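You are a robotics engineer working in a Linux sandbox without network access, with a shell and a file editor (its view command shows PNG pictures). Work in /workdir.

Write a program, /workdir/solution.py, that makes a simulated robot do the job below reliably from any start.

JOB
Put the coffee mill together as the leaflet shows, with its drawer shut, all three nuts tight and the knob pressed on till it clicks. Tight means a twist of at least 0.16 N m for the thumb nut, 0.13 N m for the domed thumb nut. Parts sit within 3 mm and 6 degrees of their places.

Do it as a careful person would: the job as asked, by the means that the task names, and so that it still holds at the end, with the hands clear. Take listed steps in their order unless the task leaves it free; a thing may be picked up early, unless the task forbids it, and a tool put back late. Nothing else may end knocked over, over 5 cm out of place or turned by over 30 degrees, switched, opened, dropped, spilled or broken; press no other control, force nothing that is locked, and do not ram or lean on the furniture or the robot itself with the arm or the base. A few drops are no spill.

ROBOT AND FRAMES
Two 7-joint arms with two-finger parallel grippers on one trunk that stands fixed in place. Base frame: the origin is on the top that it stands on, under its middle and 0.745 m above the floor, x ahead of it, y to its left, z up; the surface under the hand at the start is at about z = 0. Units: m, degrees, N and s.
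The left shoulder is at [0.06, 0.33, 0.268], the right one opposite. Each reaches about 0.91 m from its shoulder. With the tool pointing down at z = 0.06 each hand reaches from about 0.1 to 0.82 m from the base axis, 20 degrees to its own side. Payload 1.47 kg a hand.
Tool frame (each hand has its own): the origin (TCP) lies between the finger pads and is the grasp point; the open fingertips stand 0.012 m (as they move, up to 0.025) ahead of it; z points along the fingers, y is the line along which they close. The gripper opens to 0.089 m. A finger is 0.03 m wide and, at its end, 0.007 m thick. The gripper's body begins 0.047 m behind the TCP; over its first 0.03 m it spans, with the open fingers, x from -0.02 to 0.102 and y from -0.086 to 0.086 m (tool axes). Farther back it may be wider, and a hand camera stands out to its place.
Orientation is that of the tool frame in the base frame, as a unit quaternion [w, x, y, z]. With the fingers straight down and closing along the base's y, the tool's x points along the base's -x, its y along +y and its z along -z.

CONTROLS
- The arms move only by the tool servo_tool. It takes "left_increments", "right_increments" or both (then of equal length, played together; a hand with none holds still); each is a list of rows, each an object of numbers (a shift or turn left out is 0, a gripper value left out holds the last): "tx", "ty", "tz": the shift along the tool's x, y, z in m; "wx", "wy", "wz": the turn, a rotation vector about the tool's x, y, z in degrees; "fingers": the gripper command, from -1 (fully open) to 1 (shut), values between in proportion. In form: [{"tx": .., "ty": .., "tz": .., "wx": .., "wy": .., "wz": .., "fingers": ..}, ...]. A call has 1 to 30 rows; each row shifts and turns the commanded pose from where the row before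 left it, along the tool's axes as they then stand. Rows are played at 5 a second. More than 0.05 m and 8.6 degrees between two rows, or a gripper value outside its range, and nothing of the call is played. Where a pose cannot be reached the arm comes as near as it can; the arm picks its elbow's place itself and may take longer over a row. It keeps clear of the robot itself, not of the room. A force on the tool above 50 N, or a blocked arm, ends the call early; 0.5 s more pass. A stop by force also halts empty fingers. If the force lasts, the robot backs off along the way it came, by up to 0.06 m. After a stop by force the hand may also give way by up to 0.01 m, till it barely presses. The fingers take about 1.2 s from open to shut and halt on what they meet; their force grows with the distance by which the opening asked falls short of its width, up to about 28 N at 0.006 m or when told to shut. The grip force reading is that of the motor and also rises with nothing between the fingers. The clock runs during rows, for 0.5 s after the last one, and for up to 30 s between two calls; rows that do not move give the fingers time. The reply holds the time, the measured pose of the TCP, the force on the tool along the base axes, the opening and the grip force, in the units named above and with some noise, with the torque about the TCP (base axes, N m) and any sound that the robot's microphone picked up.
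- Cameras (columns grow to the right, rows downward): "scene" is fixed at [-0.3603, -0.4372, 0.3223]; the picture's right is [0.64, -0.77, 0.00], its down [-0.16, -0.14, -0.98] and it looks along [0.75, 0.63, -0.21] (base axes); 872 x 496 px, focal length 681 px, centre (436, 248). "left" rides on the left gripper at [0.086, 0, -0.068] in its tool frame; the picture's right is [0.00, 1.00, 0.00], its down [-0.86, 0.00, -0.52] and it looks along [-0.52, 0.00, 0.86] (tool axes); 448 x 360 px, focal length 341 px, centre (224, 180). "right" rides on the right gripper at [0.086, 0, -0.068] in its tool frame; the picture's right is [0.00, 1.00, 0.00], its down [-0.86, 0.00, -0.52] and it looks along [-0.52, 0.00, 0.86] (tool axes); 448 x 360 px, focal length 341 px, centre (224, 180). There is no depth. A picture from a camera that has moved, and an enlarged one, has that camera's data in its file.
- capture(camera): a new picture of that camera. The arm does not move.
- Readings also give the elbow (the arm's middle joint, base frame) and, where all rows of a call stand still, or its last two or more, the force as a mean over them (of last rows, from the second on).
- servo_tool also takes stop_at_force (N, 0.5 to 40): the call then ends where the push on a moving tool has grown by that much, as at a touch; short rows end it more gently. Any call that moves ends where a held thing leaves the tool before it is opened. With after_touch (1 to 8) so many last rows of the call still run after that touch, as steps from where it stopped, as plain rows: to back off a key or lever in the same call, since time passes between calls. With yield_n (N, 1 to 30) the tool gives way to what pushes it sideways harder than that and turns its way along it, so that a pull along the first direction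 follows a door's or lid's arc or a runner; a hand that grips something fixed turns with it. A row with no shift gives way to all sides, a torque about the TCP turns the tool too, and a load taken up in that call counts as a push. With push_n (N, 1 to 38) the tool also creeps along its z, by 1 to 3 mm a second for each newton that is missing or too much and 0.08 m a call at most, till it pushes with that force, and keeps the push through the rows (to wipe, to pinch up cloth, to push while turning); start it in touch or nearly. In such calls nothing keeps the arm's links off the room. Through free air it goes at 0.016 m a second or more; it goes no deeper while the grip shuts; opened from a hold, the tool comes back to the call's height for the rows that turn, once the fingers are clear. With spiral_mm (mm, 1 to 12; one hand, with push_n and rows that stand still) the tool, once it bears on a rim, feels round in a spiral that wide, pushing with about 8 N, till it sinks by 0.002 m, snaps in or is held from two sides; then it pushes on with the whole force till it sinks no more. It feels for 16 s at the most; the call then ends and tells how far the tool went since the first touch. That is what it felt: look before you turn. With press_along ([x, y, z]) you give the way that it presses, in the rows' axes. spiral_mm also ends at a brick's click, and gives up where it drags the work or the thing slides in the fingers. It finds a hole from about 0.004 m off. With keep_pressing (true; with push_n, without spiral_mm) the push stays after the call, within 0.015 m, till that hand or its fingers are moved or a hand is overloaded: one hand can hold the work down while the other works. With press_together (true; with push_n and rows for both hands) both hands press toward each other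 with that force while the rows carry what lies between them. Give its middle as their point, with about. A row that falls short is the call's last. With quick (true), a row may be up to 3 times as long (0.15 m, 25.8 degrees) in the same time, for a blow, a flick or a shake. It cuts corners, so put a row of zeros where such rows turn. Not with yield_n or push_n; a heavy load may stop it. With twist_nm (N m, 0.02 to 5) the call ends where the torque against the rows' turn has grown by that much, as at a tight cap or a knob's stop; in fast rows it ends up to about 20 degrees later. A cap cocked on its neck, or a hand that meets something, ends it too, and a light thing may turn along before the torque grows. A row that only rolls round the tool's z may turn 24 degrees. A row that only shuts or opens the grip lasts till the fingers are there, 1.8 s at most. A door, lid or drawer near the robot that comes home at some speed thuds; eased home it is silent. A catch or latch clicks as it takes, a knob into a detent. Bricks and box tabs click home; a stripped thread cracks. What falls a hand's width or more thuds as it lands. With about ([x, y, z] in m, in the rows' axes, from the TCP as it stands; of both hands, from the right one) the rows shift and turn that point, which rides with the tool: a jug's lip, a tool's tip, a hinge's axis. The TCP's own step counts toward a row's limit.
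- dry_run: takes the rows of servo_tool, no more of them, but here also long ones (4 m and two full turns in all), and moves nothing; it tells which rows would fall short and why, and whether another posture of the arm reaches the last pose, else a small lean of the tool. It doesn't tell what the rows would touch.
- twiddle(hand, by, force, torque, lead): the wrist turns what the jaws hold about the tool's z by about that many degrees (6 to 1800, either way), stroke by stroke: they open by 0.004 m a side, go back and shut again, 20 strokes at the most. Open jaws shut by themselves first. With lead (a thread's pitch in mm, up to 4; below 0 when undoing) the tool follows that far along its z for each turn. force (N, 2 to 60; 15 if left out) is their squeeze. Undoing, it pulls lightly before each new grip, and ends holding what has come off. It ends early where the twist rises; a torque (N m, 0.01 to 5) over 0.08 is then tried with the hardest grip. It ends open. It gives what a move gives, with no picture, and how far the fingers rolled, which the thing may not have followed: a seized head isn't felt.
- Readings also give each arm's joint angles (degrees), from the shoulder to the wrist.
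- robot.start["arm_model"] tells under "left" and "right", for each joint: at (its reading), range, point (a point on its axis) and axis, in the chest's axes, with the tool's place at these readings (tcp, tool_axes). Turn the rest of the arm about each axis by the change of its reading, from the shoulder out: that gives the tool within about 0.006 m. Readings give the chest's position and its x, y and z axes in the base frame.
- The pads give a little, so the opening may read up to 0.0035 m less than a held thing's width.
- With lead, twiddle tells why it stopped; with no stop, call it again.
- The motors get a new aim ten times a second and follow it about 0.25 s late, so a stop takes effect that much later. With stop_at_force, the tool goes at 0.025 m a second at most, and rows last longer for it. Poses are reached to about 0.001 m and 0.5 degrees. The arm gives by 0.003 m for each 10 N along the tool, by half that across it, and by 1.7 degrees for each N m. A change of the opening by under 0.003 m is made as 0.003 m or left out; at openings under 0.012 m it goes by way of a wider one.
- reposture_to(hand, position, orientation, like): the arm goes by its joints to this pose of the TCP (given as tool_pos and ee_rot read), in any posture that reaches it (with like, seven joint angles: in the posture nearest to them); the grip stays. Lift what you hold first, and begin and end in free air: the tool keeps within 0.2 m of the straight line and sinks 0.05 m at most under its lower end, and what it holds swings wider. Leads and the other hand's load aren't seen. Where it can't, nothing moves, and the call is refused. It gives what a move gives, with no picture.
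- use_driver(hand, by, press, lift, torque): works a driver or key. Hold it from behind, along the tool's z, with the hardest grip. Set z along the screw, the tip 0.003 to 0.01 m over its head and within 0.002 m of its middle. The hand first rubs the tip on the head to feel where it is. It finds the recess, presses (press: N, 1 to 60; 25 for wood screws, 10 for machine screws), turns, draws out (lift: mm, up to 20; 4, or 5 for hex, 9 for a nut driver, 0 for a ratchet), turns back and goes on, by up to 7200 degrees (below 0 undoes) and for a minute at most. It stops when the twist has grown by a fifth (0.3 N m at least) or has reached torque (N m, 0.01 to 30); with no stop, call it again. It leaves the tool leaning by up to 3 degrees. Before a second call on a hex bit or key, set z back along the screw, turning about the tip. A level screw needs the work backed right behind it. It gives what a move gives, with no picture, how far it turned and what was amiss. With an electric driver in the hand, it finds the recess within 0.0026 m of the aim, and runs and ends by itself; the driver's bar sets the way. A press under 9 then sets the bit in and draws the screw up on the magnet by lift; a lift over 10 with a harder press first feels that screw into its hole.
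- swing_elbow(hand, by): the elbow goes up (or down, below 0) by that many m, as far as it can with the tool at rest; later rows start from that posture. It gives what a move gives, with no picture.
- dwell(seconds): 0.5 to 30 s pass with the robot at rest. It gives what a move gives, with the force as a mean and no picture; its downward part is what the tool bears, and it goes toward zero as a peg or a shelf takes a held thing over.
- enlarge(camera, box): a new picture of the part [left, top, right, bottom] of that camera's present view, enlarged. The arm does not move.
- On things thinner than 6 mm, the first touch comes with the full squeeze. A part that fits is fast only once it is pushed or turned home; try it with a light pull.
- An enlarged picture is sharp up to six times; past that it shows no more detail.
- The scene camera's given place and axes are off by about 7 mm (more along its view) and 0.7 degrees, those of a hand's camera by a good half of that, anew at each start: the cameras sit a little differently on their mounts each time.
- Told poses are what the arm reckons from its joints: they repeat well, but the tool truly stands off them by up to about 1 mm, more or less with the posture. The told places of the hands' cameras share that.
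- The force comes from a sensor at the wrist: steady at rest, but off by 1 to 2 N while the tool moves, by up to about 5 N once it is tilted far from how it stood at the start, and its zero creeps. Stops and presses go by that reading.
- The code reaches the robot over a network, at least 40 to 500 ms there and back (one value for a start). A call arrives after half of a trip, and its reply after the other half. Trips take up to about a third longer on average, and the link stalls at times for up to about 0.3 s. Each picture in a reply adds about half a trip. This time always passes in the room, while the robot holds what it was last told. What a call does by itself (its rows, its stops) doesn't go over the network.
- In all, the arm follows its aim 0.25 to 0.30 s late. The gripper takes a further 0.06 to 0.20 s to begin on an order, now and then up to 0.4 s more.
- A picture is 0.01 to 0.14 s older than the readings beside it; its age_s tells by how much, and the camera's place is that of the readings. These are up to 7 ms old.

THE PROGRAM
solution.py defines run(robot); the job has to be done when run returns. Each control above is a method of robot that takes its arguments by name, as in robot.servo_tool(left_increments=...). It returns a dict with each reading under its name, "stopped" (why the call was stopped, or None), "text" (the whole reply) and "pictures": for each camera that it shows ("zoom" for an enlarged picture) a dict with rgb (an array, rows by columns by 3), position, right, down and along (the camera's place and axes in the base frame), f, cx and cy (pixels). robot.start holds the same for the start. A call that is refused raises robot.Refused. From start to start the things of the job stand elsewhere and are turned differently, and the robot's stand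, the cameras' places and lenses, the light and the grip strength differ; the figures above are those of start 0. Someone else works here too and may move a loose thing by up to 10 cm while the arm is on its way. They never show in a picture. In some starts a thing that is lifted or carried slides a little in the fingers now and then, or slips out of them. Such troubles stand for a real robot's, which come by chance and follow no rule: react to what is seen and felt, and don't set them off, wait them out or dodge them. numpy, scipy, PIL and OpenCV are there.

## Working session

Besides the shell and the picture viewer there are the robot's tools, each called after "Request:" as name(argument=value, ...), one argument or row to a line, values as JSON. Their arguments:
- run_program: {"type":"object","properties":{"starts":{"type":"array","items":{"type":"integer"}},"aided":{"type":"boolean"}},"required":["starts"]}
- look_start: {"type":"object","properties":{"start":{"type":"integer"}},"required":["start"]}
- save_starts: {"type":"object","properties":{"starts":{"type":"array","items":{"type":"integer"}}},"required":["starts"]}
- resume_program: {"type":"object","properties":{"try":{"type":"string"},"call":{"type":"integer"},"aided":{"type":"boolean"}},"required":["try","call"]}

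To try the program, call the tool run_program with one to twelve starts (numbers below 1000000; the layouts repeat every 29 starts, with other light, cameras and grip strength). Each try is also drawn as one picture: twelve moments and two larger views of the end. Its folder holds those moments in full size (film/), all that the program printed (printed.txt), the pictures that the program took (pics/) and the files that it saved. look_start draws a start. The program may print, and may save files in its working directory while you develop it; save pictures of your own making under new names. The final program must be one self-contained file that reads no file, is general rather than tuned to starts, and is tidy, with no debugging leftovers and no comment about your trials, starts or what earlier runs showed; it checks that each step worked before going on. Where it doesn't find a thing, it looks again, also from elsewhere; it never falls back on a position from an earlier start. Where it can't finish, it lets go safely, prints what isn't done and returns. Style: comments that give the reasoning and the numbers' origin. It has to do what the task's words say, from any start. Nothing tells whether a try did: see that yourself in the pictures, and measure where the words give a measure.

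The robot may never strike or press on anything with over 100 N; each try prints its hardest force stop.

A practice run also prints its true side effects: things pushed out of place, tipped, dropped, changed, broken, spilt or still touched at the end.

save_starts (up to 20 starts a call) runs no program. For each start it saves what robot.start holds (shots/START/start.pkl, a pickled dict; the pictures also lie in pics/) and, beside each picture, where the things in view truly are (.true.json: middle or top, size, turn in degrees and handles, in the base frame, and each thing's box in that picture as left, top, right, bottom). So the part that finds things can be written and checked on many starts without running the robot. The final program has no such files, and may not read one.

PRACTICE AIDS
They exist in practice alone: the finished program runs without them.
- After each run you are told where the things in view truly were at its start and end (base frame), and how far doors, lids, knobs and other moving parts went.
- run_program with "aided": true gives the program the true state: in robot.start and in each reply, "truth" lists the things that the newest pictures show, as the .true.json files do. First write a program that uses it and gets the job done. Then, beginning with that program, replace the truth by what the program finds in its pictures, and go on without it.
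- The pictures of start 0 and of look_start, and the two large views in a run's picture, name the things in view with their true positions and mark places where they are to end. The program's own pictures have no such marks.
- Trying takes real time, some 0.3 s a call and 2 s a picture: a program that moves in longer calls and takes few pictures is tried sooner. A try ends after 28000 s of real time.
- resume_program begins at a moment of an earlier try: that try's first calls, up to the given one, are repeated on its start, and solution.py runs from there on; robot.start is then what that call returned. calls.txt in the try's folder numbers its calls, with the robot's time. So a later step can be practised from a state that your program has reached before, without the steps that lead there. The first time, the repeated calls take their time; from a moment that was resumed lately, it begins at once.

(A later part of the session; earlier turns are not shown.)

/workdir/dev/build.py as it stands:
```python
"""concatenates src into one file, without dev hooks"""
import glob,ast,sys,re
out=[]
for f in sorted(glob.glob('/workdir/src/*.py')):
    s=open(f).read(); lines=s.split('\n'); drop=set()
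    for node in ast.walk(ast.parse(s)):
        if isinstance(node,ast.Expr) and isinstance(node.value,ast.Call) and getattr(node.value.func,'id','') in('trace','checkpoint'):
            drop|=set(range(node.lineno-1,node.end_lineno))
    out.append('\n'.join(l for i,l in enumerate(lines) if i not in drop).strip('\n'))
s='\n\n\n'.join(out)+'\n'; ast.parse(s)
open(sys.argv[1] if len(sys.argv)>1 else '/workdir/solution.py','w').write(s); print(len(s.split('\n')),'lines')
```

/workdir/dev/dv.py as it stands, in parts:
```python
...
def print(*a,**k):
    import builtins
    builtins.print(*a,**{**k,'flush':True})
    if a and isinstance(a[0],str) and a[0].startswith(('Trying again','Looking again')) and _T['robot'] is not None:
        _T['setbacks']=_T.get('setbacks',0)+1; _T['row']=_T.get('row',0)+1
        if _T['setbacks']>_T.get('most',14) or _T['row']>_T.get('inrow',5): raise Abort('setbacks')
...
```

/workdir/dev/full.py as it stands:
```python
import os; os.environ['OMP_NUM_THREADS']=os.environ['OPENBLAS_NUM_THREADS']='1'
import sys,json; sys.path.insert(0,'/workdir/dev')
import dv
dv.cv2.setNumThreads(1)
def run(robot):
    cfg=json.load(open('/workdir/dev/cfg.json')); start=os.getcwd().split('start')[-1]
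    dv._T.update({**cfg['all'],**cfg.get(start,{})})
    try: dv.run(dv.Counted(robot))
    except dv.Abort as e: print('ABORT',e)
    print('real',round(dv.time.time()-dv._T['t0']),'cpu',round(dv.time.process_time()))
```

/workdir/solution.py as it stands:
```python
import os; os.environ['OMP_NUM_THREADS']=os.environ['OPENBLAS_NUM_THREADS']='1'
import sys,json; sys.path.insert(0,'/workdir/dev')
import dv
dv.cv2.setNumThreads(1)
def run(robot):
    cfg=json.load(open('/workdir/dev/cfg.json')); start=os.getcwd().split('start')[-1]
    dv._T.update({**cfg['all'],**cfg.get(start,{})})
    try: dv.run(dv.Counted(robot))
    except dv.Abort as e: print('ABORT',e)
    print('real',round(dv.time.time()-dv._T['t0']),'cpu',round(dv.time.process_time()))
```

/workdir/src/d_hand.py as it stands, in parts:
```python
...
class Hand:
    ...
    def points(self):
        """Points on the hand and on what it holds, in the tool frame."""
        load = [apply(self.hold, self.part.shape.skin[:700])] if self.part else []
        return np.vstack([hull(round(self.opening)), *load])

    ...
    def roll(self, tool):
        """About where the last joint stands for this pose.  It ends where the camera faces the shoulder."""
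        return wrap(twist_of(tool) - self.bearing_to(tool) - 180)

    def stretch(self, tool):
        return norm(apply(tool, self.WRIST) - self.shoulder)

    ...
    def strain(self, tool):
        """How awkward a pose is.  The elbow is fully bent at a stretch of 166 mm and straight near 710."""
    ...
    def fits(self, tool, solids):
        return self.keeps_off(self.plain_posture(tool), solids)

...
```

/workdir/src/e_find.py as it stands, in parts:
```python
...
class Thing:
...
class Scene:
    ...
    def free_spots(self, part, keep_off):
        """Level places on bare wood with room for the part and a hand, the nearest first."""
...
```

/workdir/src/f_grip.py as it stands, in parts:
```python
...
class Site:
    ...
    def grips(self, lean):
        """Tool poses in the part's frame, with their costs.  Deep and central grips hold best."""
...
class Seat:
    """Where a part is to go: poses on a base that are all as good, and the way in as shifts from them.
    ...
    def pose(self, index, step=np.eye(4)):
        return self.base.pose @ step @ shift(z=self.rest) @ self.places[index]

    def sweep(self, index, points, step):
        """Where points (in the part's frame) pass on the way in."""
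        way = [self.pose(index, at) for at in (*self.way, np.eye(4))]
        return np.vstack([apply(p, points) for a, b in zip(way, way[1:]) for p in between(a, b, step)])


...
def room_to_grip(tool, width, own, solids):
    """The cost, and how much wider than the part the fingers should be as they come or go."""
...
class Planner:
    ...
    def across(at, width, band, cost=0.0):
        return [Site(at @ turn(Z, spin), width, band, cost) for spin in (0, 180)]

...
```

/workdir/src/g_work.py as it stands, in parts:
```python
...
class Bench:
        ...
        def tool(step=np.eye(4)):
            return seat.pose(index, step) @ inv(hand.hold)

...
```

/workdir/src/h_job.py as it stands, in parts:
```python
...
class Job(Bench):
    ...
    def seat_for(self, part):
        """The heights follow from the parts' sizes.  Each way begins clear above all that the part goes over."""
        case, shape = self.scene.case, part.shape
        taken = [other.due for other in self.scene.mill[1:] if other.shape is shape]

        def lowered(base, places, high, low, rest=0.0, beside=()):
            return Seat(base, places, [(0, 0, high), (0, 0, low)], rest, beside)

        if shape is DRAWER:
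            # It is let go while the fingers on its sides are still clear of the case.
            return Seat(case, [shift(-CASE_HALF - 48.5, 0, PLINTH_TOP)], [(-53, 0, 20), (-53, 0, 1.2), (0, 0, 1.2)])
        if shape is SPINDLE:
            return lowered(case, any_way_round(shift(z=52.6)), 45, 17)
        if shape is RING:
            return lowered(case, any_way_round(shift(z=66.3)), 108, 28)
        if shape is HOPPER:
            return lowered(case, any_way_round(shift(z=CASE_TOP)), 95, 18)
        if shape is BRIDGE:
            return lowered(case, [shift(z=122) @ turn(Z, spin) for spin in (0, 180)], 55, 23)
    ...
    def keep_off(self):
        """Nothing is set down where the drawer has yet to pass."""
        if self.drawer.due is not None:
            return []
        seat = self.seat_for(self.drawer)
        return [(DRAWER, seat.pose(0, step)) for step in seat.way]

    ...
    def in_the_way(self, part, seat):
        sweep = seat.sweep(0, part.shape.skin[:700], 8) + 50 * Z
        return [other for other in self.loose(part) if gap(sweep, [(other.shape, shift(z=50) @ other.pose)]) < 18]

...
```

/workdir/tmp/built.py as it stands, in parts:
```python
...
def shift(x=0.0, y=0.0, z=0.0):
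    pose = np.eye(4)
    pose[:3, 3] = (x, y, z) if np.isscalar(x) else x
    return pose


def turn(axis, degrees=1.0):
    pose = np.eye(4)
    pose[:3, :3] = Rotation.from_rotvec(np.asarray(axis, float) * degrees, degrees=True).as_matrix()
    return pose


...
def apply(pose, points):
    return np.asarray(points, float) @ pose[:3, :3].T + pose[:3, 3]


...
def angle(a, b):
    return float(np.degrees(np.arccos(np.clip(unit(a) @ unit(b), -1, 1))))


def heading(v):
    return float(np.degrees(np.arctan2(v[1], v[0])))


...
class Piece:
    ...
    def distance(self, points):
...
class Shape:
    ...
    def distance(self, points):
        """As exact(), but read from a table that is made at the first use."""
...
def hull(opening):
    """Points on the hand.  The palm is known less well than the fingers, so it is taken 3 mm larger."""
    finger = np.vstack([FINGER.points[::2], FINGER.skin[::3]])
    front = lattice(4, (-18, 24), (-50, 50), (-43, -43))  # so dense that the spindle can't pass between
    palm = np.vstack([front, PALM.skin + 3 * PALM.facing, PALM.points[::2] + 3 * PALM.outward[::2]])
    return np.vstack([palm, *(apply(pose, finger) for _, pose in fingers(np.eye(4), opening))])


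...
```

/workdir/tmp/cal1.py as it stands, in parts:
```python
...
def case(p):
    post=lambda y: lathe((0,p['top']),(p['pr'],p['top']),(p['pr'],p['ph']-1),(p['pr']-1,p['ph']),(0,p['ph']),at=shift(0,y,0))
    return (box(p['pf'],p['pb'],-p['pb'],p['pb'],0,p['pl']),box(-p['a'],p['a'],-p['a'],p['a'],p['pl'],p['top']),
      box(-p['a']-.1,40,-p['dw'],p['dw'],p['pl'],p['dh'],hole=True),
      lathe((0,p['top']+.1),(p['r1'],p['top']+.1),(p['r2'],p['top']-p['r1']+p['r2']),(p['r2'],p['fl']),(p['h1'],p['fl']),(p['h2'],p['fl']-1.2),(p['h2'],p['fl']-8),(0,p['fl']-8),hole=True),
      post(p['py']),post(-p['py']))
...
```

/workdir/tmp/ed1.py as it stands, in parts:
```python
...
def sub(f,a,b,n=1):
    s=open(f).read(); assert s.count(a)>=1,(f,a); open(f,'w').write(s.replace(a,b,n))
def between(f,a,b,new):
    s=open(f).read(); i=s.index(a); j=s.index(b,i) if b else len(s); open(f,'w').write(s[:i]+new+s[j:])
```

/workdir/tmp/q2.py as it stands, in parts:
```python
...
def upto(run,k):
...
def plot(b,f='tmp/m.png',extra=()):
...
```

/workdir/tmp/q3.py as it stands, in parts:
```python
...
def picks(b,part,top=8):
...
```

```bash
cd /workdir; cat tmp/q1.py tmp/q2.py tmp/q3.py; cat dev/mockall.sh; sed -n 1,200p dev/dv.py
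```

```text
import sys; sys.path.insert(0,'dev')
from dv import *
import dv
class R:
    start={}; Refused=ValueError
def get(run,st):
    r=R(); r.start={}; return restore(r,f'runs/{run}/state_{st}.pkl',Job,int(run.split('start')[1]))
if __name__=='__main__':
    b=get('026_start4','s4'); w=b.scene.parts[9]; print(w.pose, tilt_of(w.pose)); print(b.spindle.pose)
    t=time.time(); p=best_plan(b.scene,b.hands,w,b.seat_for(w)); print(p and p.cost,time.time()-t)
    b=get('026_start5','s11'); k=b.knob; print(k.pose,tilt_of(k.pose),lowest(KNOB,k.pose))
    for t in b.scene.parts: print(t.name,t.middle,round(tilt_of(t.pose)))
    t=time.time(); p=best_plan(b.scene,b.hands,k,b.seat_for(k)); print(p and (p.cost,p.hand.name),time.time()-t)
    print([h.pose[:3,3] for h in b.hands], len(hull(30)))
import sys; sys.path.insert(0,'tmp')
from q1 import *
def upto(run,k):
    b=get(run,'found'); sc=b.scene
    for p in sc.parts:
        if p.shape is KNOB and abs(tilt_of(p.pose)-90)<25: p.pose=spun(p.pose,p.middle,swing(p.pose[:3,2],p.pose[:3,2]*[1,1,0]))
        p.pose=sc.rested(p.shape,p.pose)
    for p in sc.parts[:k]:
        if p.shape is DRAWER: p.due=shift(-CASE_HALF,0,PLINTH_TOP)
        elif p.shape is CRANK: p.due=inv(sc.case.pose)@b.crank_at(CRANK_HEADING)
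        else:
            s=b.seat_for(p); p.due=inv(sc.case.pose)@s.base.pose@s.places[0]
        p.pose=sc.case.pose@p.due; p.done=True
    return b
def plot(b,f='tmp/m.png',extra=()):
    sc=b.scene; k=.9; im=np.full((int(760*k),int(1300*k),3),255,np.uint8)
    def px(P): return np.c_[(700-P[:,1])*k,(700-P[:,0])*k].astype(int)
    for (u,v) in px(CELLS[~sc.bare]): cv2.circle(im,(u,v),2,(225,225,225),-1)
    for sh,po in sc.solids():
        if sh is WALL: continue
        for u,v in px(apply(po,sh.points)): cv2.circle(im,(u,v),0,(0,0,0),-1)
    for P in extra:
        for u,v in px(np.atleast_2d(P)): cv2.circle(im,(u,v),3,(0,0,255),-1)
    for x in range(0,700,100): cv2.putText(im,str(x),(2,int((700-x)*k)),0,.4,(255,0,0),1)
    for y in range(-500,700,100): cv2.putText(im,str(y),(int((700-y)*k),12),0,.4,(255,0,0),1)
    if f: cv2.imwrite(f,im)
    return im
if __name__=='__main__':
    ims=[]
    for run,k in(('027_start6',12),('027_start9',12),('028_start27',5),('027_start2',5)):
        b=upto(run,k)
        for p in b.scene.parts[k:k+2]: print(run,p.name,p.middle,p.pose[:3,2],round(tilt_of(p.pose)),'low',round(lowest(p.shape,p.pose),1),'spots',b.scene.free_spots(p,[]))
        print(' case',b.scene.case.pose[:2,3],heading(b.scene.case.pose[:,0]))
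        ims.append(cv2.resize(plot(b,None,[b.scene.parts[k].middle]+b.scene.free_spots(b.scene.parts[k],[])),None,fx=.7,fy=.7,interpolation=cv2.INTER_AREA))
    show(ims,2)
import sys; sys.path.insert(0,'tmp')
from q2 import *
def picks(b,part,top=8):
    sc=b.scene; shape=part.shape; solids=sc.solids(part); why=collections.Counter(); good=[]
    starts=[part.pose] if shape.period else any_way_round(part.pose@turn(Z,heading(part.pose[2,:2])))
    for hand in b.hands:
      for si,site in enumerate(part.sites):
        for lean in site.leans:
          for k,st in enumerate(starts):
            s=hand.strain(st@site.pose@turn(Y,lean)@shift(z=-15))
            if s==np.inf: why[hand.name,'strain']+=1; continue
            G=list(site.grips(lean)); hit=gap_bounds([st@g for c,g in G],sketch(round(site.width+2)),solids)<1 if G else []
            best=(np.inf,)
            for (c,g),h in zip(G,hit):
                if not h and shape.distance(apply(g,hull(round(site.width+2)))).min()>.2:
                    r=room_to_grip(st@g,site.width,(shape,st),solids)[0]
                    if r<np.inf: best=min(best,(c+r+s,round(c,1),round(r,1),round(s,1),g[:3,3].tolist(),g),key=lambda x:x[0])
            if best[0]==np.inf: why[hand.name,'room']+=1; continue
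            t=st@best[-1]; ok=[hand.plain_posture(p) is not None for p in(t,raised(t@shift(z=-STAND_OFF),CRUISING))]
            good.append((round(best[0],1),hand.name,si,lean,k*15,'tilt',round(angle(t[:3,2],-Z)),best[1:4],ok,apply(t,hand.WRIST).round()))
    print(part.name,part.middle,dict(why))
    good.sort(key=lambda g:g[0])
    for g in good[:top]: print('  ',*g)
    print('  ok:'); 
    for g in [g for g in good if all(g[8])][:top]: print('  ',*g)
if __name__=='__main__':
    for run,k,j in(('027_start6',12,12),('027_start9',12,12),('028_start27',6,6)):
        b=upto(run,k); picks(b,b.scene.parts[j])
#!/bin/bash
cd /workdir
R=${@:-$(ls -d runs/02[5-9]_start*/state_found.pkl | cut -d/ -f2)}
echo $R | tr ' ' '\n' | xargs -P2 -I{} sh -c 'timeout 500 python3 dev/mock.py {} > tmp/mk/{}.txt 2>&1'
for r in $R; do cut -c1-700 tmp/mk/$r.txt; done
"""dev helpers: loads src pieces into one namespace"""
import glob,pickle,sys,json,time,os
_ns=globals()
for _f in sorted(glob.glob('/workdir/src/*.py')):
    exec(compile(open(_f).read(),_f,'exec'),_ns)
sys.path.insert(0,'/workdir/tmp')
from m2 import tile
np.set_printoptions(precision=2,suppress=True,linewidth=170)
def toolpose(s,h):
    q=s[h+'_ee_rot']; T=shift(np.array(s[h+'_tool_pos'])*1000); T[:3,:3]=Rotation.from_quat([*q[1:],q[0]]).as_matrix(); return T
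def overlay(pic,items,k=2,flip=True,most=900,gain=1.0,crop=None):
    im=cv2.resize(np.clip(pic.rgb[:,:,::-1]*gain,0,255).astype(np.uint8),None,fx=k,fy=k,interpolation=cv2.INTER_CUBIC)
    for sh,po in items:
        _,px,_=outline(sh,po,pic,most)
        for u,v in px: 
            a,b=int(round((u+.5)*k-.5)),int(round((v+.5)*k-.5))
            im[b,a]=(0,255,0)
            if k>1.4: im[b,a-1]=(0,255,0)
    if crop is not None:
        c=pic.project(crop[0])*k; r=int(crop[1]*pic.scale(crop[0])*k)
        im=cv2.resize(cv2.getRectSubPix(im,(2*r,2*r),(float(c[0]),float(c[1]))),(crop[2],crop[2]),interpolation=cv2.INTER_AREA)
    return im[::-1,::-1].copy() if flip else im
def show(ims,n,f='/workdir/tmp/m.png'): cv2.imwrite(f,tile(list(ims),n))
def label(im,t):
    for i,l in enumerate(str(t).split('\n')): cv2.putText(im,l,(3,13+14*i),0,.42,(0,255,255),1)
    return im
from scipy.spatial import cKDTree
def shapefit(make,P,groups,free=None,reaches=(3,2,1.2,.8,.6,.5,.4),mounts=None,slack=(10,10,10,20,20,20),cell=.5,most=700,verbose=True,psig=3):
    """groups: list of [pose, pictures, (slack)]; mounts: dict key->4x4 to be refined (pictures have .key)"""
    P=dict(P); free=list(P) if free is None else free; keys=list(mounts or {})
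    ng=len(groups); n=len(free)+6*ng+6*len(keys)
    firsts=[g[0].copy() for g in groups]
    for reach in reaches:
        S=Shape(*make(P),cell=cell)
        L0=np.concatenate([p.lines() for p in make(P)])
        cnt=np.ceil(norm(L0[:,1]-L0[:,0],axis=1)/(2.5*cell)).astype(int); sh=np.concatenate([(np.arange(k)+.5)/k for k in cnt])[:,None]
        def dense(L): L=np.repeat(L,cnt,0); return L[:,0]+sh*(L[:,1]-L[:,0])
        D0=dense(L0); tree=cKDTree(D0); dD=[]
        for k in free:
            L1=np.concatenate([p.lines() for p in make({**P,k:P[k]+.001})]); dD.append((dense(L1)-D0)/.001)
        R,O,W=[],[],[]
        prior=np.zeros(n); pull=np.zeros(n); prior[:len(free)]=1/psig**2
        for gi,g in enumerate(groups):
            pose,pics=g[:2]; mid=apply(pose,S.middle); o=len(free)+6*gi
            prior[o:o+6]=1/np.array(g[2] if len(g)>2 else slack,float)**2
            pull[o:o+6]=prior[o:o+6]*np.r_[apply(firsts[gi],S.middle)-mid,rotvec(firsts[gi]@inv(pose))]
            for p in pics:
                x,d,off,c=match(S,pose,p,reach,most)
                if not len(x): continue
                r=np.zeros((len(x),n)); idx=tree.query(apply(inv(pose),x))[1]
                for j in range(len(free)): r[:,j]=((dD[j][idx]@pose[:3,:3].T)*d).sum(1)
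                r[:,o:o+6]=motion_rows(x,d,mid)
                if keys:
                    m=len(free)+6*ng+6*keys.index(p.key); A=p.pose[:3,:3]
                    r[:,m:m+6]=-motion_rows((x-p.eye)@A,d@A,np.zeros(3))
                R.append(r);O.append(off);W.append(c)
        prior[len(free)+6*ng:]=np.tile([1/25]*3+[1]*3,len(keys))
        R,O,W=map(np.concatenate,(R,O,W))
        st=solve(R,O,W/(2*reach)**2,np.diag(prior),pull,.4*reach)
        for j,k in enumerate(free): P[k]+=st[j]
        for gi,g in enumerate(groups):
            s=st[len(free)+6*gi:][:6]; g[0]=shift(s[:3])@spun(g[0],apply(g[0],S.middle),s[3:])
        for ki,k in enumerate(keys):
            s=st[len(free)+6*ng+6*ki:][:6]; mounts[k]=mounts[k]@shift(s[:3])@turn(s[3:])
        if keys:
            for g in groups:
                for p in g[1]: p.set_mount(mounts[p.key])
    if verbose:
        print({k:round(float(v),2) for k,v in P.items()}); e=np.abs(O-R@st)
        print('median resid',np.median(e[W>.5]).round(3),'clear',W.mean().round(2))
        for g in groups: print(' pose',g[0][:3,3],rotvec(g[0]))
        for k in keys: print(' mount',k,mounts[k][:3,3],rotvec(mounts[k]))
    return P,Shape(*make(P),cell=cell)

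def load(run,mounts=None):
    L=pickle.load(open(f'/workdir/runs/{run}/log.pkl','rb')); out=[]
    for e in L:
        t=dict(rgb=cv2.imdecode(e['rgb'],1),f=e['f'],cx=e['centre'][0]+.5,cy=e['centre'][1]+.5,position=e['told'][:3,3]/1000,right=e['told'][:3,0],down=e['told'][:3,1],along=e['told'][:3,2])
        p=Picture(t,e['tool'],(mounts or {}).get(e['hand'],np.eye(4)),fingers(e['tool'],e['opening'])); p.name,p.key,p.opening,p.c=e['name'],e['hand'],e['opening'],e.get('c'); out.append(p)
    return out
def truth(s):
    T={}
    for f in glob.glob(f'/workdir/shots/{s%29}/pics/*.true.json'):
        for t in json.load(open(f))['things']: T[t['name'],tuple(t['centre'])]=t
    return list(T.values())
RUNS=sorted(d.split('/')[-2] for d in glob.glob('/workdir/runs/009*/log.pkl')+glob.glob('/workdir/runs/010*/log.pkl'))
NAMES={'grounds drawer':DRAWER,'burr spindle':SPINDLE,'burr ring':RING,'copper hopper':HOPPER,'bridge bar':BRIDGE,'half lid':LID,'notched wheel':WHEEL,'mill crank':CRANK,'thumb nut':NUT,'crank knob':KNOB,'domed thumb nut':DOME}
def tilt(T): return angle(T[:3,2],Z)
_T={'n':0,'robot':None}
def trace(*a,show=None):
    rb=_T['robot']; tag=''
    if show is not None and rb is not None:
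        _T['n']+=1; tag=f"[v{_T['n']}]"
        ims=[overlay(p,show[1],1,most=350) for p in show[0]]; cv2.imwrite(f"v{_T['n']}.jpg",tile(ims,len(ims)))
    print(f"#{rb.n}" if rb else '',*[round(float(x),2) if isinstance(x,(float,np.floating)) else np.round(x,1) if isinstance(x,np.ndarray) else x for x in a],tag,flush=True)
class Abort(BaseException): pass
def print(*a,**k):
    import builtins
    builtins.print(*a,**{**k,'flush':True})
    if a and isinstance(a[0],str) and a[0].startswith(('Trying again','Looking again')) and _T['robot'] is not None:
        _T['setbacks']=_T.get('setbacks',0)+1; _T['row']=_T.get('row',0)+1
        if _T['setbacks']>_T.get('most',14) or _T['row']>_T.get('inrow',5): raise Abort('setbacks')
class Counted:
    def __init__(s,robot,n=0): s._r=robot; s.n=n; s.start=robot.start; s.Refused=robot.Refused; _T['robot']=s; s.last=s.truth=None
    def __getattr__(s,k):
        f=getattr(s._r,k)
        def g(**kw):
            if time.time()-_T['t0']>_T.get('limit',4500): raise Abort('real time')
            s.n+=1; a={x:(f'{len(y)} rows' if x.endswith('increments') else y) for x,y in kw.items()}
            try: s.last=r=f(**kw)
            except s.Refused as e:
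                open('log.txt','a').write(f'#{s.n} {k} {a} REFUSED {e}\n'); raise
            if r.get('truth'): s.truth={i:x for i,x in enumerate(r['truth'])}
            t=r.get('text',''); t=t[:t.find('truth')] if 'truth' in t else t
            open('log.txt','a').write(f'#{s.n} {k} {a} stopped={r.get("stopped")} | '+t.replace('\n',' | ')+'\n'); return r
        return g
def save(b,name):
    sc=b.scene; kind=lambda t:[k for k in('BOARD','HOLDER','BATTENS') if _ns[k] is t.shape][0]
    st=dict(done=[p.done for p in sc.parts],arm_model=_T['robot'].start['arm_model'],wide={k:_T['robot'].start['pictures'][k] for k in('left','right')},parts=[(p.pose,p.due) for p in sc.parts],case=sc.case.pose,leaflet=sc.leaflet.pose,boards=[(kind(t),t.pose) for t in sc.boards],bare=sc.bare,cloth=getattr(sc,'cloth',None),
      hands=[{k:(sc.parts.index(v) if k=='part' and v else v) for k,v in vars(h).items() if k not in('robot','readings','joints')} for h in b.hands],readings={k:v for k,v in b.hands[0].readings.items() if k!='pictures'})
    b.hands[0].servo([{}]); n=_T['robot'].n
    pickle.dump(st,open(f'state_{name}.pkl','wb')); print(f'=== saved {name} at call {n}  t={b.hands[0].readings["t"]} cpu={time.process_time():.0f}',flush=True)
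def restore(robot,path,cls,start):
    st=pickle.load(open(path,'rb')); s0=pickle.load(open(f'/workdir/shots/{start%29}/start.pkl','rb'))
    robot.start={**s0,**st['readings'],**{k:v for k,v in robot.start.items() if k!='pictures' and v is not None}}; robot.start['pictures']=st.get('wide') or s0['pictures']
    if 'arm_model' in st: robot.start['arm_model']=st['arm_model']
    b=cls(robot); sc=b.scene
    for p,d in zip(sc.parts,st.get('done',())): p.done=d
    for p,(T,f) in zip(sc.parts,st['parts']): p.pose,p.due=T,(None if f is False else f)
    sc.case.pose,sc.leaflet.pose,sc.bare=st['case'],st['leaflet'],st['bare']; sc.boards=[Thing(k,_ns[k],T) for k,T in st['boards']]
    if st.get('cloth') is not None: sc.cloth=st['cloth']
    for h,d in zip(b.hands,st['hands']):
        vars(h).update(d); h.part=sc.parts[d['part']] if d['part'] is not None else None
    return b
def report(b):
    for p in b.scene.parts: print(p.name,'MISSING' if p.pose is None else (p.middle.round().tolist(),round(tilt_of(p.pose))),end='; ')
    print([ (t.pose[:2,3].round().tolist(),t.shape is HOLDER) for t in b.scene.boards[1::2]],None if b.scene.leaflet.pose is None else b.scene.leaflet.pose[:2,3])
def runpic(f,mount=np.eye(4),opening=FULL_OPEN,wood=None):
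    j=json.load(open(f[:-4]+'.json')); j['rgb']=cv2.imread(f)[:,:,::-1].copy()
    p=Picture(j,None,mount,(),wood); p.tool=p.told@inv(CAMERA); p.blockers=fingers(p.tool,opening); p.file=f; return p
def runsurvey(run,state='found'):
    st=pickle.load(open(f'/workdir/runs/{run}/state_{state}.pkl','rb')); P=[]
    for h in st['hands']:
        P+=[runpic(f,h['mount'],wood=h['wood']) for f in sorted(glob.glob(f'/workdir/runs/{run}/pics/*_{h["name"]}.png'))[1:9]]
    return P,st
def logpics(run):
    """pictures of a run with call number, hand and opening, matched to log.txt"""
    d=glob.glob(f'/workdir/runs/{run}*')[0]; import re
    files=[f for f in sorted(glob.glob(d+'/pics/*.png'),key=lambda f:int(os.path.basename(f).split('_')[0])) if not os.path.basename(f).startswith('000')]
    ev=[]; op={'left':FULL_OPEN,'right':FULL_OPEN}
    for l in open(d+'/log.txt'):
        for h in op:
            m=re.search(h+r'_gripper_width: ([-0-9.]+)',l)
            if m: op[h]=float(np.clip(1000*float(m.group(1)),0,FULL_OPEN))
        m=re.match(r"#(\d+) (capture|enlarge) \{'camera': '(\w+)'",l)
        if m and 'REFUSED' not in l: ev.append((int(m.group(1)),m.group(3),op.get(m.group(3))))
    return {n:(f,h,o) for (n,h,o),f in zip(ev,files[-len(ev):])}
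def getpics(run,calls,st):
    L=logpics(run); H={h['name']:h for h in st['hands']}; out=[]
    for n in calls:
        if n in L:
            f,h,o=L[n]; p=runpic(f,H[h]['mount'],o,H[h]['wood']); p.key=h; p.n=n; p.f0=p.f; out.append(p)
    return out

def truth_of(name):
    rb=_T['robot']; out=[]
    for t in (getattr(rb,'truth',None) or {}).values():
        if name.split()[-1] in t['name'] or 'case' in t['name']: out.append((t['name'].split()[-1],[round(1000*x) for x in t['centre']],t.get('yaw',t.get('turn'))))
    return out

class Skipped(Thing):
    done=property(lambda s:True,lambda s,v:None)
def checkpoint(b,part):
    if _T['robot'] is None: return
    import resource
    if part is None:
        report(b)
        for p in b.scene.parts:
            if p.name in _T.get('skip',()): p.__class__=Skipped
    if part is None or part.done:
        _T['row']=0
        save(b,'found' if part is None else f's{b.scene.parts.index(part)}'); print('real',round(time.time()-_T.setdefault('t0',time.time())),'MB',resource.getrusage(0).ru_maxrss//1024,flush=True)
        if _T.get('until','')==(part.name if part else 'found'): raise Abort('as planned')
_T['t0']=time.time()
```

```bash
cd /workdir; cat > tmp/q4.py <<'E'
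import sys; sys.path.insert(0,'tmp')
from q2 import *
b=upto('027_start12',0); sc=b.scene; part=b.drawer; seat=b.seat_for(part)
print(sc.case.pose[:3,3],heading(sc.case.pose[:,0]),part.middle,heading(part.pose[:,0]))
plot(b,extra=[apply(seat.pose(0,s),DRAWER.points[::20]) for s in seat.way])
solids=sc.solids(part)
for hand in b.hands:
  for si,site in enumerate(part.sites):
    for lean in site.leans:
        rough=site.pose@turn(Y,lean)@shift(z=-15); t=seat.pose(0)@rough
        if angle(t[:3,2],-Z)>80: continue
        s=hand.strain(t)
        res=collections.Counter()
        if s<np.inf:
          for c,g in site.grips(lean):
            pts=hull(round(site.width+2)); tool=seat.pose(0)@g
            if DRAWER.distance(apply(g,pts)).min()<.2: res['own']+=1; continue
            r=room_to_grip(tool,site.width,(DRAWER,seat.pose(0)),solids)[0]
            if r==np.inf: res['room']+=1; continue
            if gap(seat.sweep(0,apply(g,pts),12),solids,5)<1: res['sweep']+=1; continue
            res[tuple(hand.fits(p,solids) for p in(tool,tool@shift(z=-STAND_OFF),seat.pose(0,seat.way[0])@g))]+=1
          print(hand.name,si,lean,round(s,1),round(hand.stretch(t)),dict(res))
        elif si>=4 and hand.name=='left': print(hand.name,si,lean,'X stretch',round(hand.stretch(t)),'roll',round(hand.roll(t)),'out',round(norm(apply(t,hand.WRIST)[:2]-hand.shoulder[:2])))
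E
python3 tmp/q4.py
```

```text
[292.5  194.01   0.01] 2.7290032290597583 [165.8  488.33  28.34] -148.01396110256374
right 0 15 0.2 563 {'room': 24, 'own': 16}
right 0 30 0.7 592 {'room': 24, 'own': 16}
right 0 45 1.8 622 {'room': 28, 'own': 12}
right 0 60 4.3 653 {'room': 14, 'own': 26}
right 0 75 8.0 681 {'own': 39}
right 1 -75 7.6 681 {'own': 39}
right 1 -60 4.0 653 {'own': 32, 'room': 8}
right 1 -45 1.6 622 {'room': 26, 'own': 14}
right 1 -30 0.6 592 {'room': 24, 'own': 16}
right 1 -15 0.1 563 {'room': 24, 'own': 16}
right 2 15 0.2 567 {'room': 38, (True, True, False): 2}
right 2 30 0.7 597 {'room': 39, 'own': 1}
right 2 45 2.0 628 {'room': 38, 'own': 2}
right 2 60 4.8 659 {'room': 22, 'own': 18}
right 2 75 8.7 687 {'own': 39}
right 3 -75 8.3 687 {'own': 39}
right 3 -60 4.4 659 {'room': 16, 'own': 24}
right 3 -45 1.8 628 {'room': 36, 'own': 4}
right 3 -30 0.6 597 {'room': 39, 'own': 1}
right 3 -15 0.1 567 {'room': 39, (True, True, False): 1}
right 4 0 0.0 547 {'room': 40}
right 4 15 0.2 574 {'room': 40}
right 4 30 0.7 604 {'room': 40}
right 4 45 2.4 637 {'room': 40}
right 4 60 5.5 668 {'room': 36, 'own': 4}
right 5 -60 5.1 668 {'room': 35, 'own': 5}
right 5 -45 2.1 637 {'room': 40}
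right 5 -30 0.6 604 {'room': 40}
right 5 -15 0.1 574 {'room': 40}
right 5 0 0.0 547 {'room': 40}
right 6 -75 5.4 333 {'own': 33, 'room': 2}
right 6 -60 4.4 331 {'own': 31, 'room': 9}
right 6 -45 3.7 358 {'room': 8, 'own': 32}
right 6 -30 3.3 407 {'room': 11, 'own': 29}
right 6 -15 3.2 468 {'room': 15, 'own': 25}
right 7 15 0.1 468 {'room': 15, 'own': 25}
right 7 30 0.6 407 {'room': 11, 'own': 29}
right 7 45 1.3 358 {'room': 8, 'own': 32}
right 7 60 2.2 331 {'own': 31, 'room': 9}
right 7 75 3.5 333 {'own': 33, 'room': 2}
left 0 -75 3.7 251 {'own': 39}
left 0 15 1.6 250 {'room': 24, 'own': 16}
left 0 30 2.4 302 {'room': 24, 'own': 16}
left 0 45 3.5 354 {'room': 28, 'own': 12}
left 0 60 4.8 402 {'room': 14, 'own': 26}
left 0 75 6.2 445 {'own': 39}
left 1 -75 3.5 445 {'own': 39}
left 1 -60 2.3 402 {'own': 32, 'room': 8}
left 1 -45 1.3 354 {'room': 26, 'own': 14}
left 1 -30 0.6 302 {'room': 24, 'own': 16}
left 1 -15 0.3 250 {'room': 24, 'own': 16}
left 1 75 4.1 251 {'own': 39}
left 2 -75 3.8 246 {'own': 39}
left 2 0 3.4 207 {(False, False, False): 23, 'room': 17}
left 2 15 1.6 258 {'room': 38, (True, True, False): 2}
left 2 30 2.5 311 {'room': 39, 'own': 1}
left 2 45 3.6 363 {'room': 38, 'own': 2}
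left 2 60 4.8 411 {'room': 22, 'own': 18}
left 2 75 6.3 453 {'own': 39}
left 3 -75 3.5 453 {'own': 39}
left 3 -60 2.3 411 {'room': 16, 'own': 24}
left 3 -45 1.3 363 {'room': 36, 'own': 4}
left 3 -30 0.6 311 {'room': 39, 'own': 1}
left 3 -15 0.2 258 {'room': 39, (True, True, False): 1}
left 3 0 2.7 207 {(False, False, False): 23, 'room': 17}
left 3 75 4.1 246 {'own': 39}
left 4 -75 4.0 240 {'own': 39}
left 4 -60 X stretch 191 roll -65 out 162
left 4 -45 X stretch 156 roll -80 out 149
left 4 -30 X stretch 149 roll -100 out 149
left 4 -15 X stretch 174 roll -122 out 172
left 4 0 2.6 218 {'room': 40}
left 4 15 1.7 270 {'room': 40}
left 4 30 2.6 324 {'room': 40}
left 4 45 3.7 376 {'room': 40}
left 4 60 4.9 424 {'room': 36, 'own': 4}
left 4 75 6.3 467 {'room': 34, 'own': 5}
left 5 -75 3.5 467 {'room': 34, 'own': 5}
left 5 -60 2.3 424 {'room': 35, 'own': 5}
left 5 -45 1.3 376 {'room': 40}
left 5 -30 0.6 324 {'room': 40}
left 5 -15 0.1 270 {'room': 40}
left 5 0 1.8 218 {'room': 40}
left 5 15 X stretch 174 roll 58 out 172
left 5 30 X stretch 149 roll 80 out 149
left 5 45 X stretch 156 roll 100 out 149
left 5 60 X stretch 191 roll 115 out 162
left 5 75 4.2 240 {'own': 39}
left 6 -75 3.5 443 {'own': 33, 'room': 2}
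left 6 -60 2.2 400 {'own': 31, 'room': 9}
left 6 -45 1.3 352 {'room': 8, 'own': 32}
left 6 -30 0.6 299 {'room': 11, 'own': 29}
left 6 -15 0.5 243 {'room': 15, 'own': 25}
left 6 0 X stretch 188 roll -37 out 184
left 6 15 X stretch 139 roll -54 out 135
left 6 30 X stretch 111 roll -82 out 111
left 6 45 X stretch 122 roll -109 out 117
left 6 60 X stretch 164 roll -126 out 136
left 6 75 6.0 217 {'own': 33, 'room': 2}
left 7 -75 5.4 217 {'own': 33, 'room': 2}
left 7 -60 X stretch 164 roll 54 out 136
left 7 -45 X stretch 122 roll 71 out 117
left 7 -30 X stretch 111 roll 98 out 111
left 7 -15 X stretch 139 roll 126 out 135
left 7 0 X stretch 188 roll 143 out 184
left 7 15 2.6 243 {'room': 15, 'own': 25}
left 7 30 3.2 299 {'room': 11, 'own': 29}
left 7 45 4.2 352 {'room': 8, 'own': 32}
left 7 60 5.4 400 {'own': 31, 'room': 9}
left 7 75 6.8 443 {'own': 33, 'room': 2}
```

View /workdir/tmp/m.png

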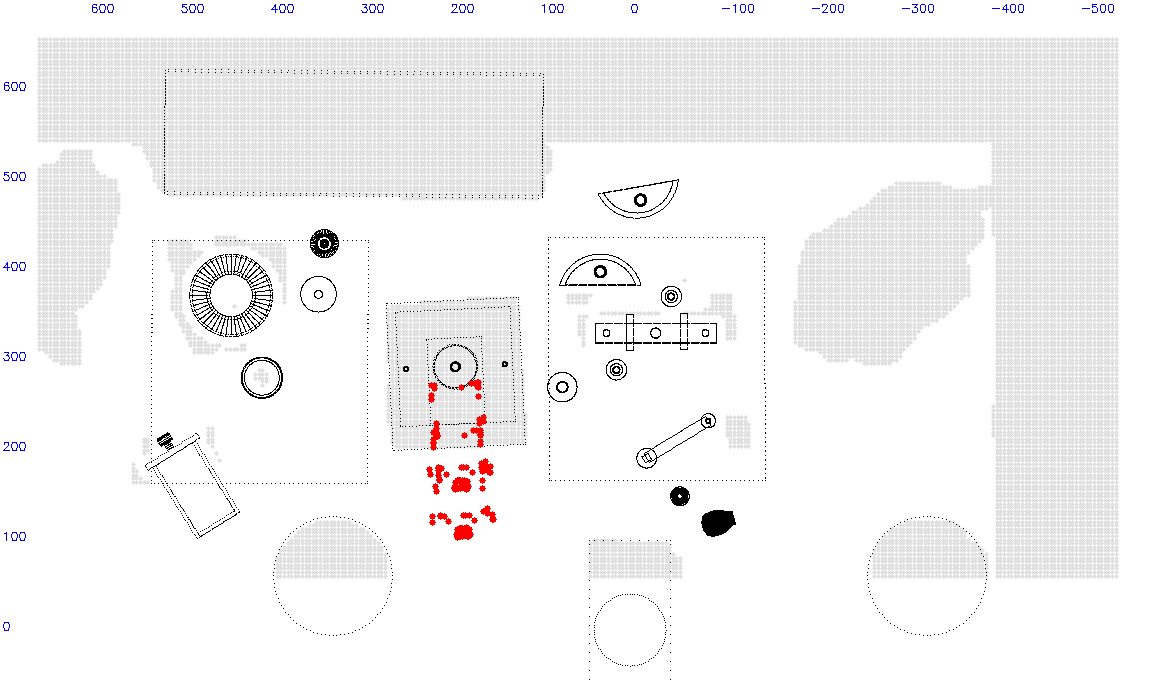

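```bash
cd /workdir; cat tmp/ed1.py | head -20; python3 - <<'E'
import sys; sys.path.insert(0,'tmp')
from ed1 import *
sub('src/h_job.py','''            # It is let go while the fingers on its sides are still clear of the case.
            return Seat(case, [shift(-CASE_HALF - 48.5, 0, PLINTH_TOP)], [(-53, 0, 20), (-53, 0, 1.2), (0, 0, 1.2)])''','''            # It is let go a third of the way in, where the slot holds it and the hand is still clear of the case.
            return Seat(case, [shift(-CASE_HALF - 61.5, 0, PLINTH_TOP)], [(-40, 0, 20), (-40, 0, 1.2), (0, 0, 1.2)])''')
E
python3 tmp/q4.py | grep -v "X stretch" | grep -E "True|False"
```

```text
import re
def sub(f,a,b,n=1):
    s=open(f).read(); assert s.count(a)>=1,(f,a); open(f,'w').write(s.replace(a,b,n))
def between(f,a,b,new):
    s=open(f).read(); i=s.index(a); j=s.index(b,i) if b else len(s); open(f,'w').write(s[:i]+new+s[j:])
right 0 15 0.2 558 {(True, True, False): 20, 'own': 16, 'room': 4}
right 0 30 0.7 585 {'room': 22, 'own': 16, (True, True, False): 2}
right 1 -15 0.1 558 {(True, True, False): 3, 'room': 21, 'own': 16}
right 2 15 0.2 562 {(True, True, False): 22, 'room': 18}
right 3 -15 0.1 562 {(True, True, False): 9, 'room': 31}
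left 0 15 1.8 239 {(True, True, False): 19, 'own': 16, 'room': 4, (True, True, True): 1}
left 0 30 2.3 291 {'room': 22, 'own': 16, (True, True, True): 2}
left 1 -15 0.7 239 {(True, True, False): 3, 'room': 21, 'own': 16}
left 2 15 1.6 247 {(True, True, True): 2, (True, True, False): 20, 'room': 18}
left 3 -15 0.4 247 {(True, True, True): 2, 'room': 31, (True, True, False): 7}
left 4 0 3.3 209 {'room': 24, (False, False, False): 16}
left 5 0 2.6 209 {'room': 24, (False, False, False): 16}
```

```bash
cd /workdir; python3 - <<'E'
import sys; sys.path.insert(0,'tmp')
from ed1 import *
between('src/f_grip.py','''        # A grip on the drawer's front lets''','''        Thing("spindle"''','''        Thing("drawer", DRAWER, sites=[site for x in (20, 30, 45) for site in across(shift(x, 0, 24), 56, 18)]),
''')
E
time FH=300 dev/mockall.sh 027_start12 028_start27 | cut -c1-400
```

```text
027_start12
   [35s] nudge drawer [38. 65.  0.] inf None | nudge drawer [53. 53.  0.] inf None | nudge drawer [19. 72.  0.] 1.5 40.0 | nudge drawer [53. 53.  0.] 1.0 40.0 | to seat drawer 6.9 tilt 30 | plan drawer left 6.9 tilt 30 grip [24.  0. 43.]
   [3s] to seat domed nut 2.5 tilt 0 | plan domed nut right 2.5 tilt 0 | holding 2.0 right 18.5
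   [5s] setting down [223. -29.  24.] 90.0 7.6 | plan knob left 0.9 tilt 15 | to seat knob 3.2 tilt 60 | plan knob right 3.2 tilt 30
   -> done calls 512 cpu 77 {'room': (90, 'right', 'start'), 'arms': (203, 'left', 'crank')}
028_start27
   [4s] to seat drawer 0.3 tilt 15 | plan drawer left 0.3 tilt 14 grip [30.  0. 26.]
   [9s] setting down [362. 301.  30.] 105.0 None | plan thumb nut left 6.4 tilt 22 | to seat thumb nut 3.8 tilt 30 | plan thumb nut left 3.8 tilt 60
   [4s] to seat domed nut 2.1 tilt 0 | plan domed nut right 2.1 tilt 0 | holding 2.0 left 18.5
   -> done calls 496 cpu 54 {'room': (84, 'left', 'half lid'), 'arms': (203, 'right', 'crank')}
real	1m17.105s
user	2m9.609s
sys	0m0.876s
```

```bash
cd /workdir; cat > tmp/q5.py <<'E'
import sys; sys.path.insert(0,'tmp')
from q3 import *
b=upto('027_start12',0); sc=b.scene; part=b.drawer; seat=b.seat_for(part)
picks(b,part,5)
print(b.in_the_way(part,seat), sc.free_spots(part,b.keep_off()))
E
python3 tmp/q5.py; grep -n "def free_spots" -A32 src/e_find.py
```

```text
drawer [165.8  488.33  28.34] {('right', 'strain'): 144, ('left', 'strain'): 119, ('left', 'room'): 6}
   0.2 left 2 -15 0 tilt 15 (0.0, 0.0, 0.2) [True, True] [226. 526. 278.]
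   0.4 left 0 -15 0 tilt 15 (0.2, 0.0, 0.1) [True, True] [229. 528. 280.]
   0.5 left 4 -15 0 tilt 15 (0.0, 0.0, 0.5) [True, True] [213. 518. 278.]
   0.6 left 4 -30 0 tilt 30 (0.0, np.float64(0.0), 0.6) [True, True] [265. 550. 253.]
   0.8 left 2 -30 0 tilt 30 (0.2, 0.0, 0.6) [True, True] [273. 555. 256.]
  ok:
   0.2 left 2 -15 0 tilt 15 (0.0, 0.0, 0.2) [True, True] [226. 526. 278.]
   0.4 left 0 -15 0 tilt 15 (0.2, 0.0, 0.1) [True, True] [229. 528. 280.]
   0.5 left 4 -15 0 tilt 15 (0.0, 0.0, 0.5) [True, True] [213. 518. 278.]
   0.6 left 4 -30 0 tilt 30 (0.0, np.float64(0.0), 0.6) [True, True] [265. 550. 253.]
   0.8 left 2 -30 0 tilt 30 (0.2, 0.0, 0.6) [True, True] [273. 555. 256.]
[] [array([ 224., -232.,    0.])]
302:    def free_spots(self, part, keep_off):
303-        """Level places on bare wood with room for the part and a hand, the nearest first."""
304-        def covered(solids, margin):
305-            return np.any([footprint(*solid, margin) for solid in solids] or [~self.bare & self.bare], axis=0)
306-
307-        on_board = covered([(t.shape, t.pose) for t in self.boards], 6)
308-        level = ndimage.binary_erosion(on_board, iterations=3) | ~on_board
309-        big = [solid for solid in self.blockers(part) if solid[0].radius > 90] + keep_off
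310-        small = [solid for solid in self.solids(part) if solid[0] is not BOARD]
311-        room = GRID * ndimage.distance_transform_edt(np.pad(self.bare & level & ~covered(small, 8) & ~covered(big, 50), 1))
312-        lack = np.maximum(part.shape.radius + 40 - room[1:-1, 1:-1], 0)
313-        cost = np.where(lack < 35, lack / 10, np.inf) + norm(CELLS - part.middle, axis=-1) / 200
314-        cost += norm(CELLS - self.case.pose[:3, 3], axis=-1) / 200
315-        found = []
316-        while len(found) < 6 and cost.min() < np.inf:
317-            cell = np.unravel_index(cost.argmin(), cost.shape)
318-            found.append(CELLS[cell] + on_board[cell] * BOARD_TOP * Z)
319-            cost[norm(CELLS - CELLS[cell], axis=-1) < 90] = np.inf
320-        return found
```

```bash
cd /workdir; echo '{"all":{"limit":5000,"inrow":5,"most":14}}' > dev/cfg.json; cp dev/full.py solution.py; python3 dev/lint.py
```

```text
2477 lines
```

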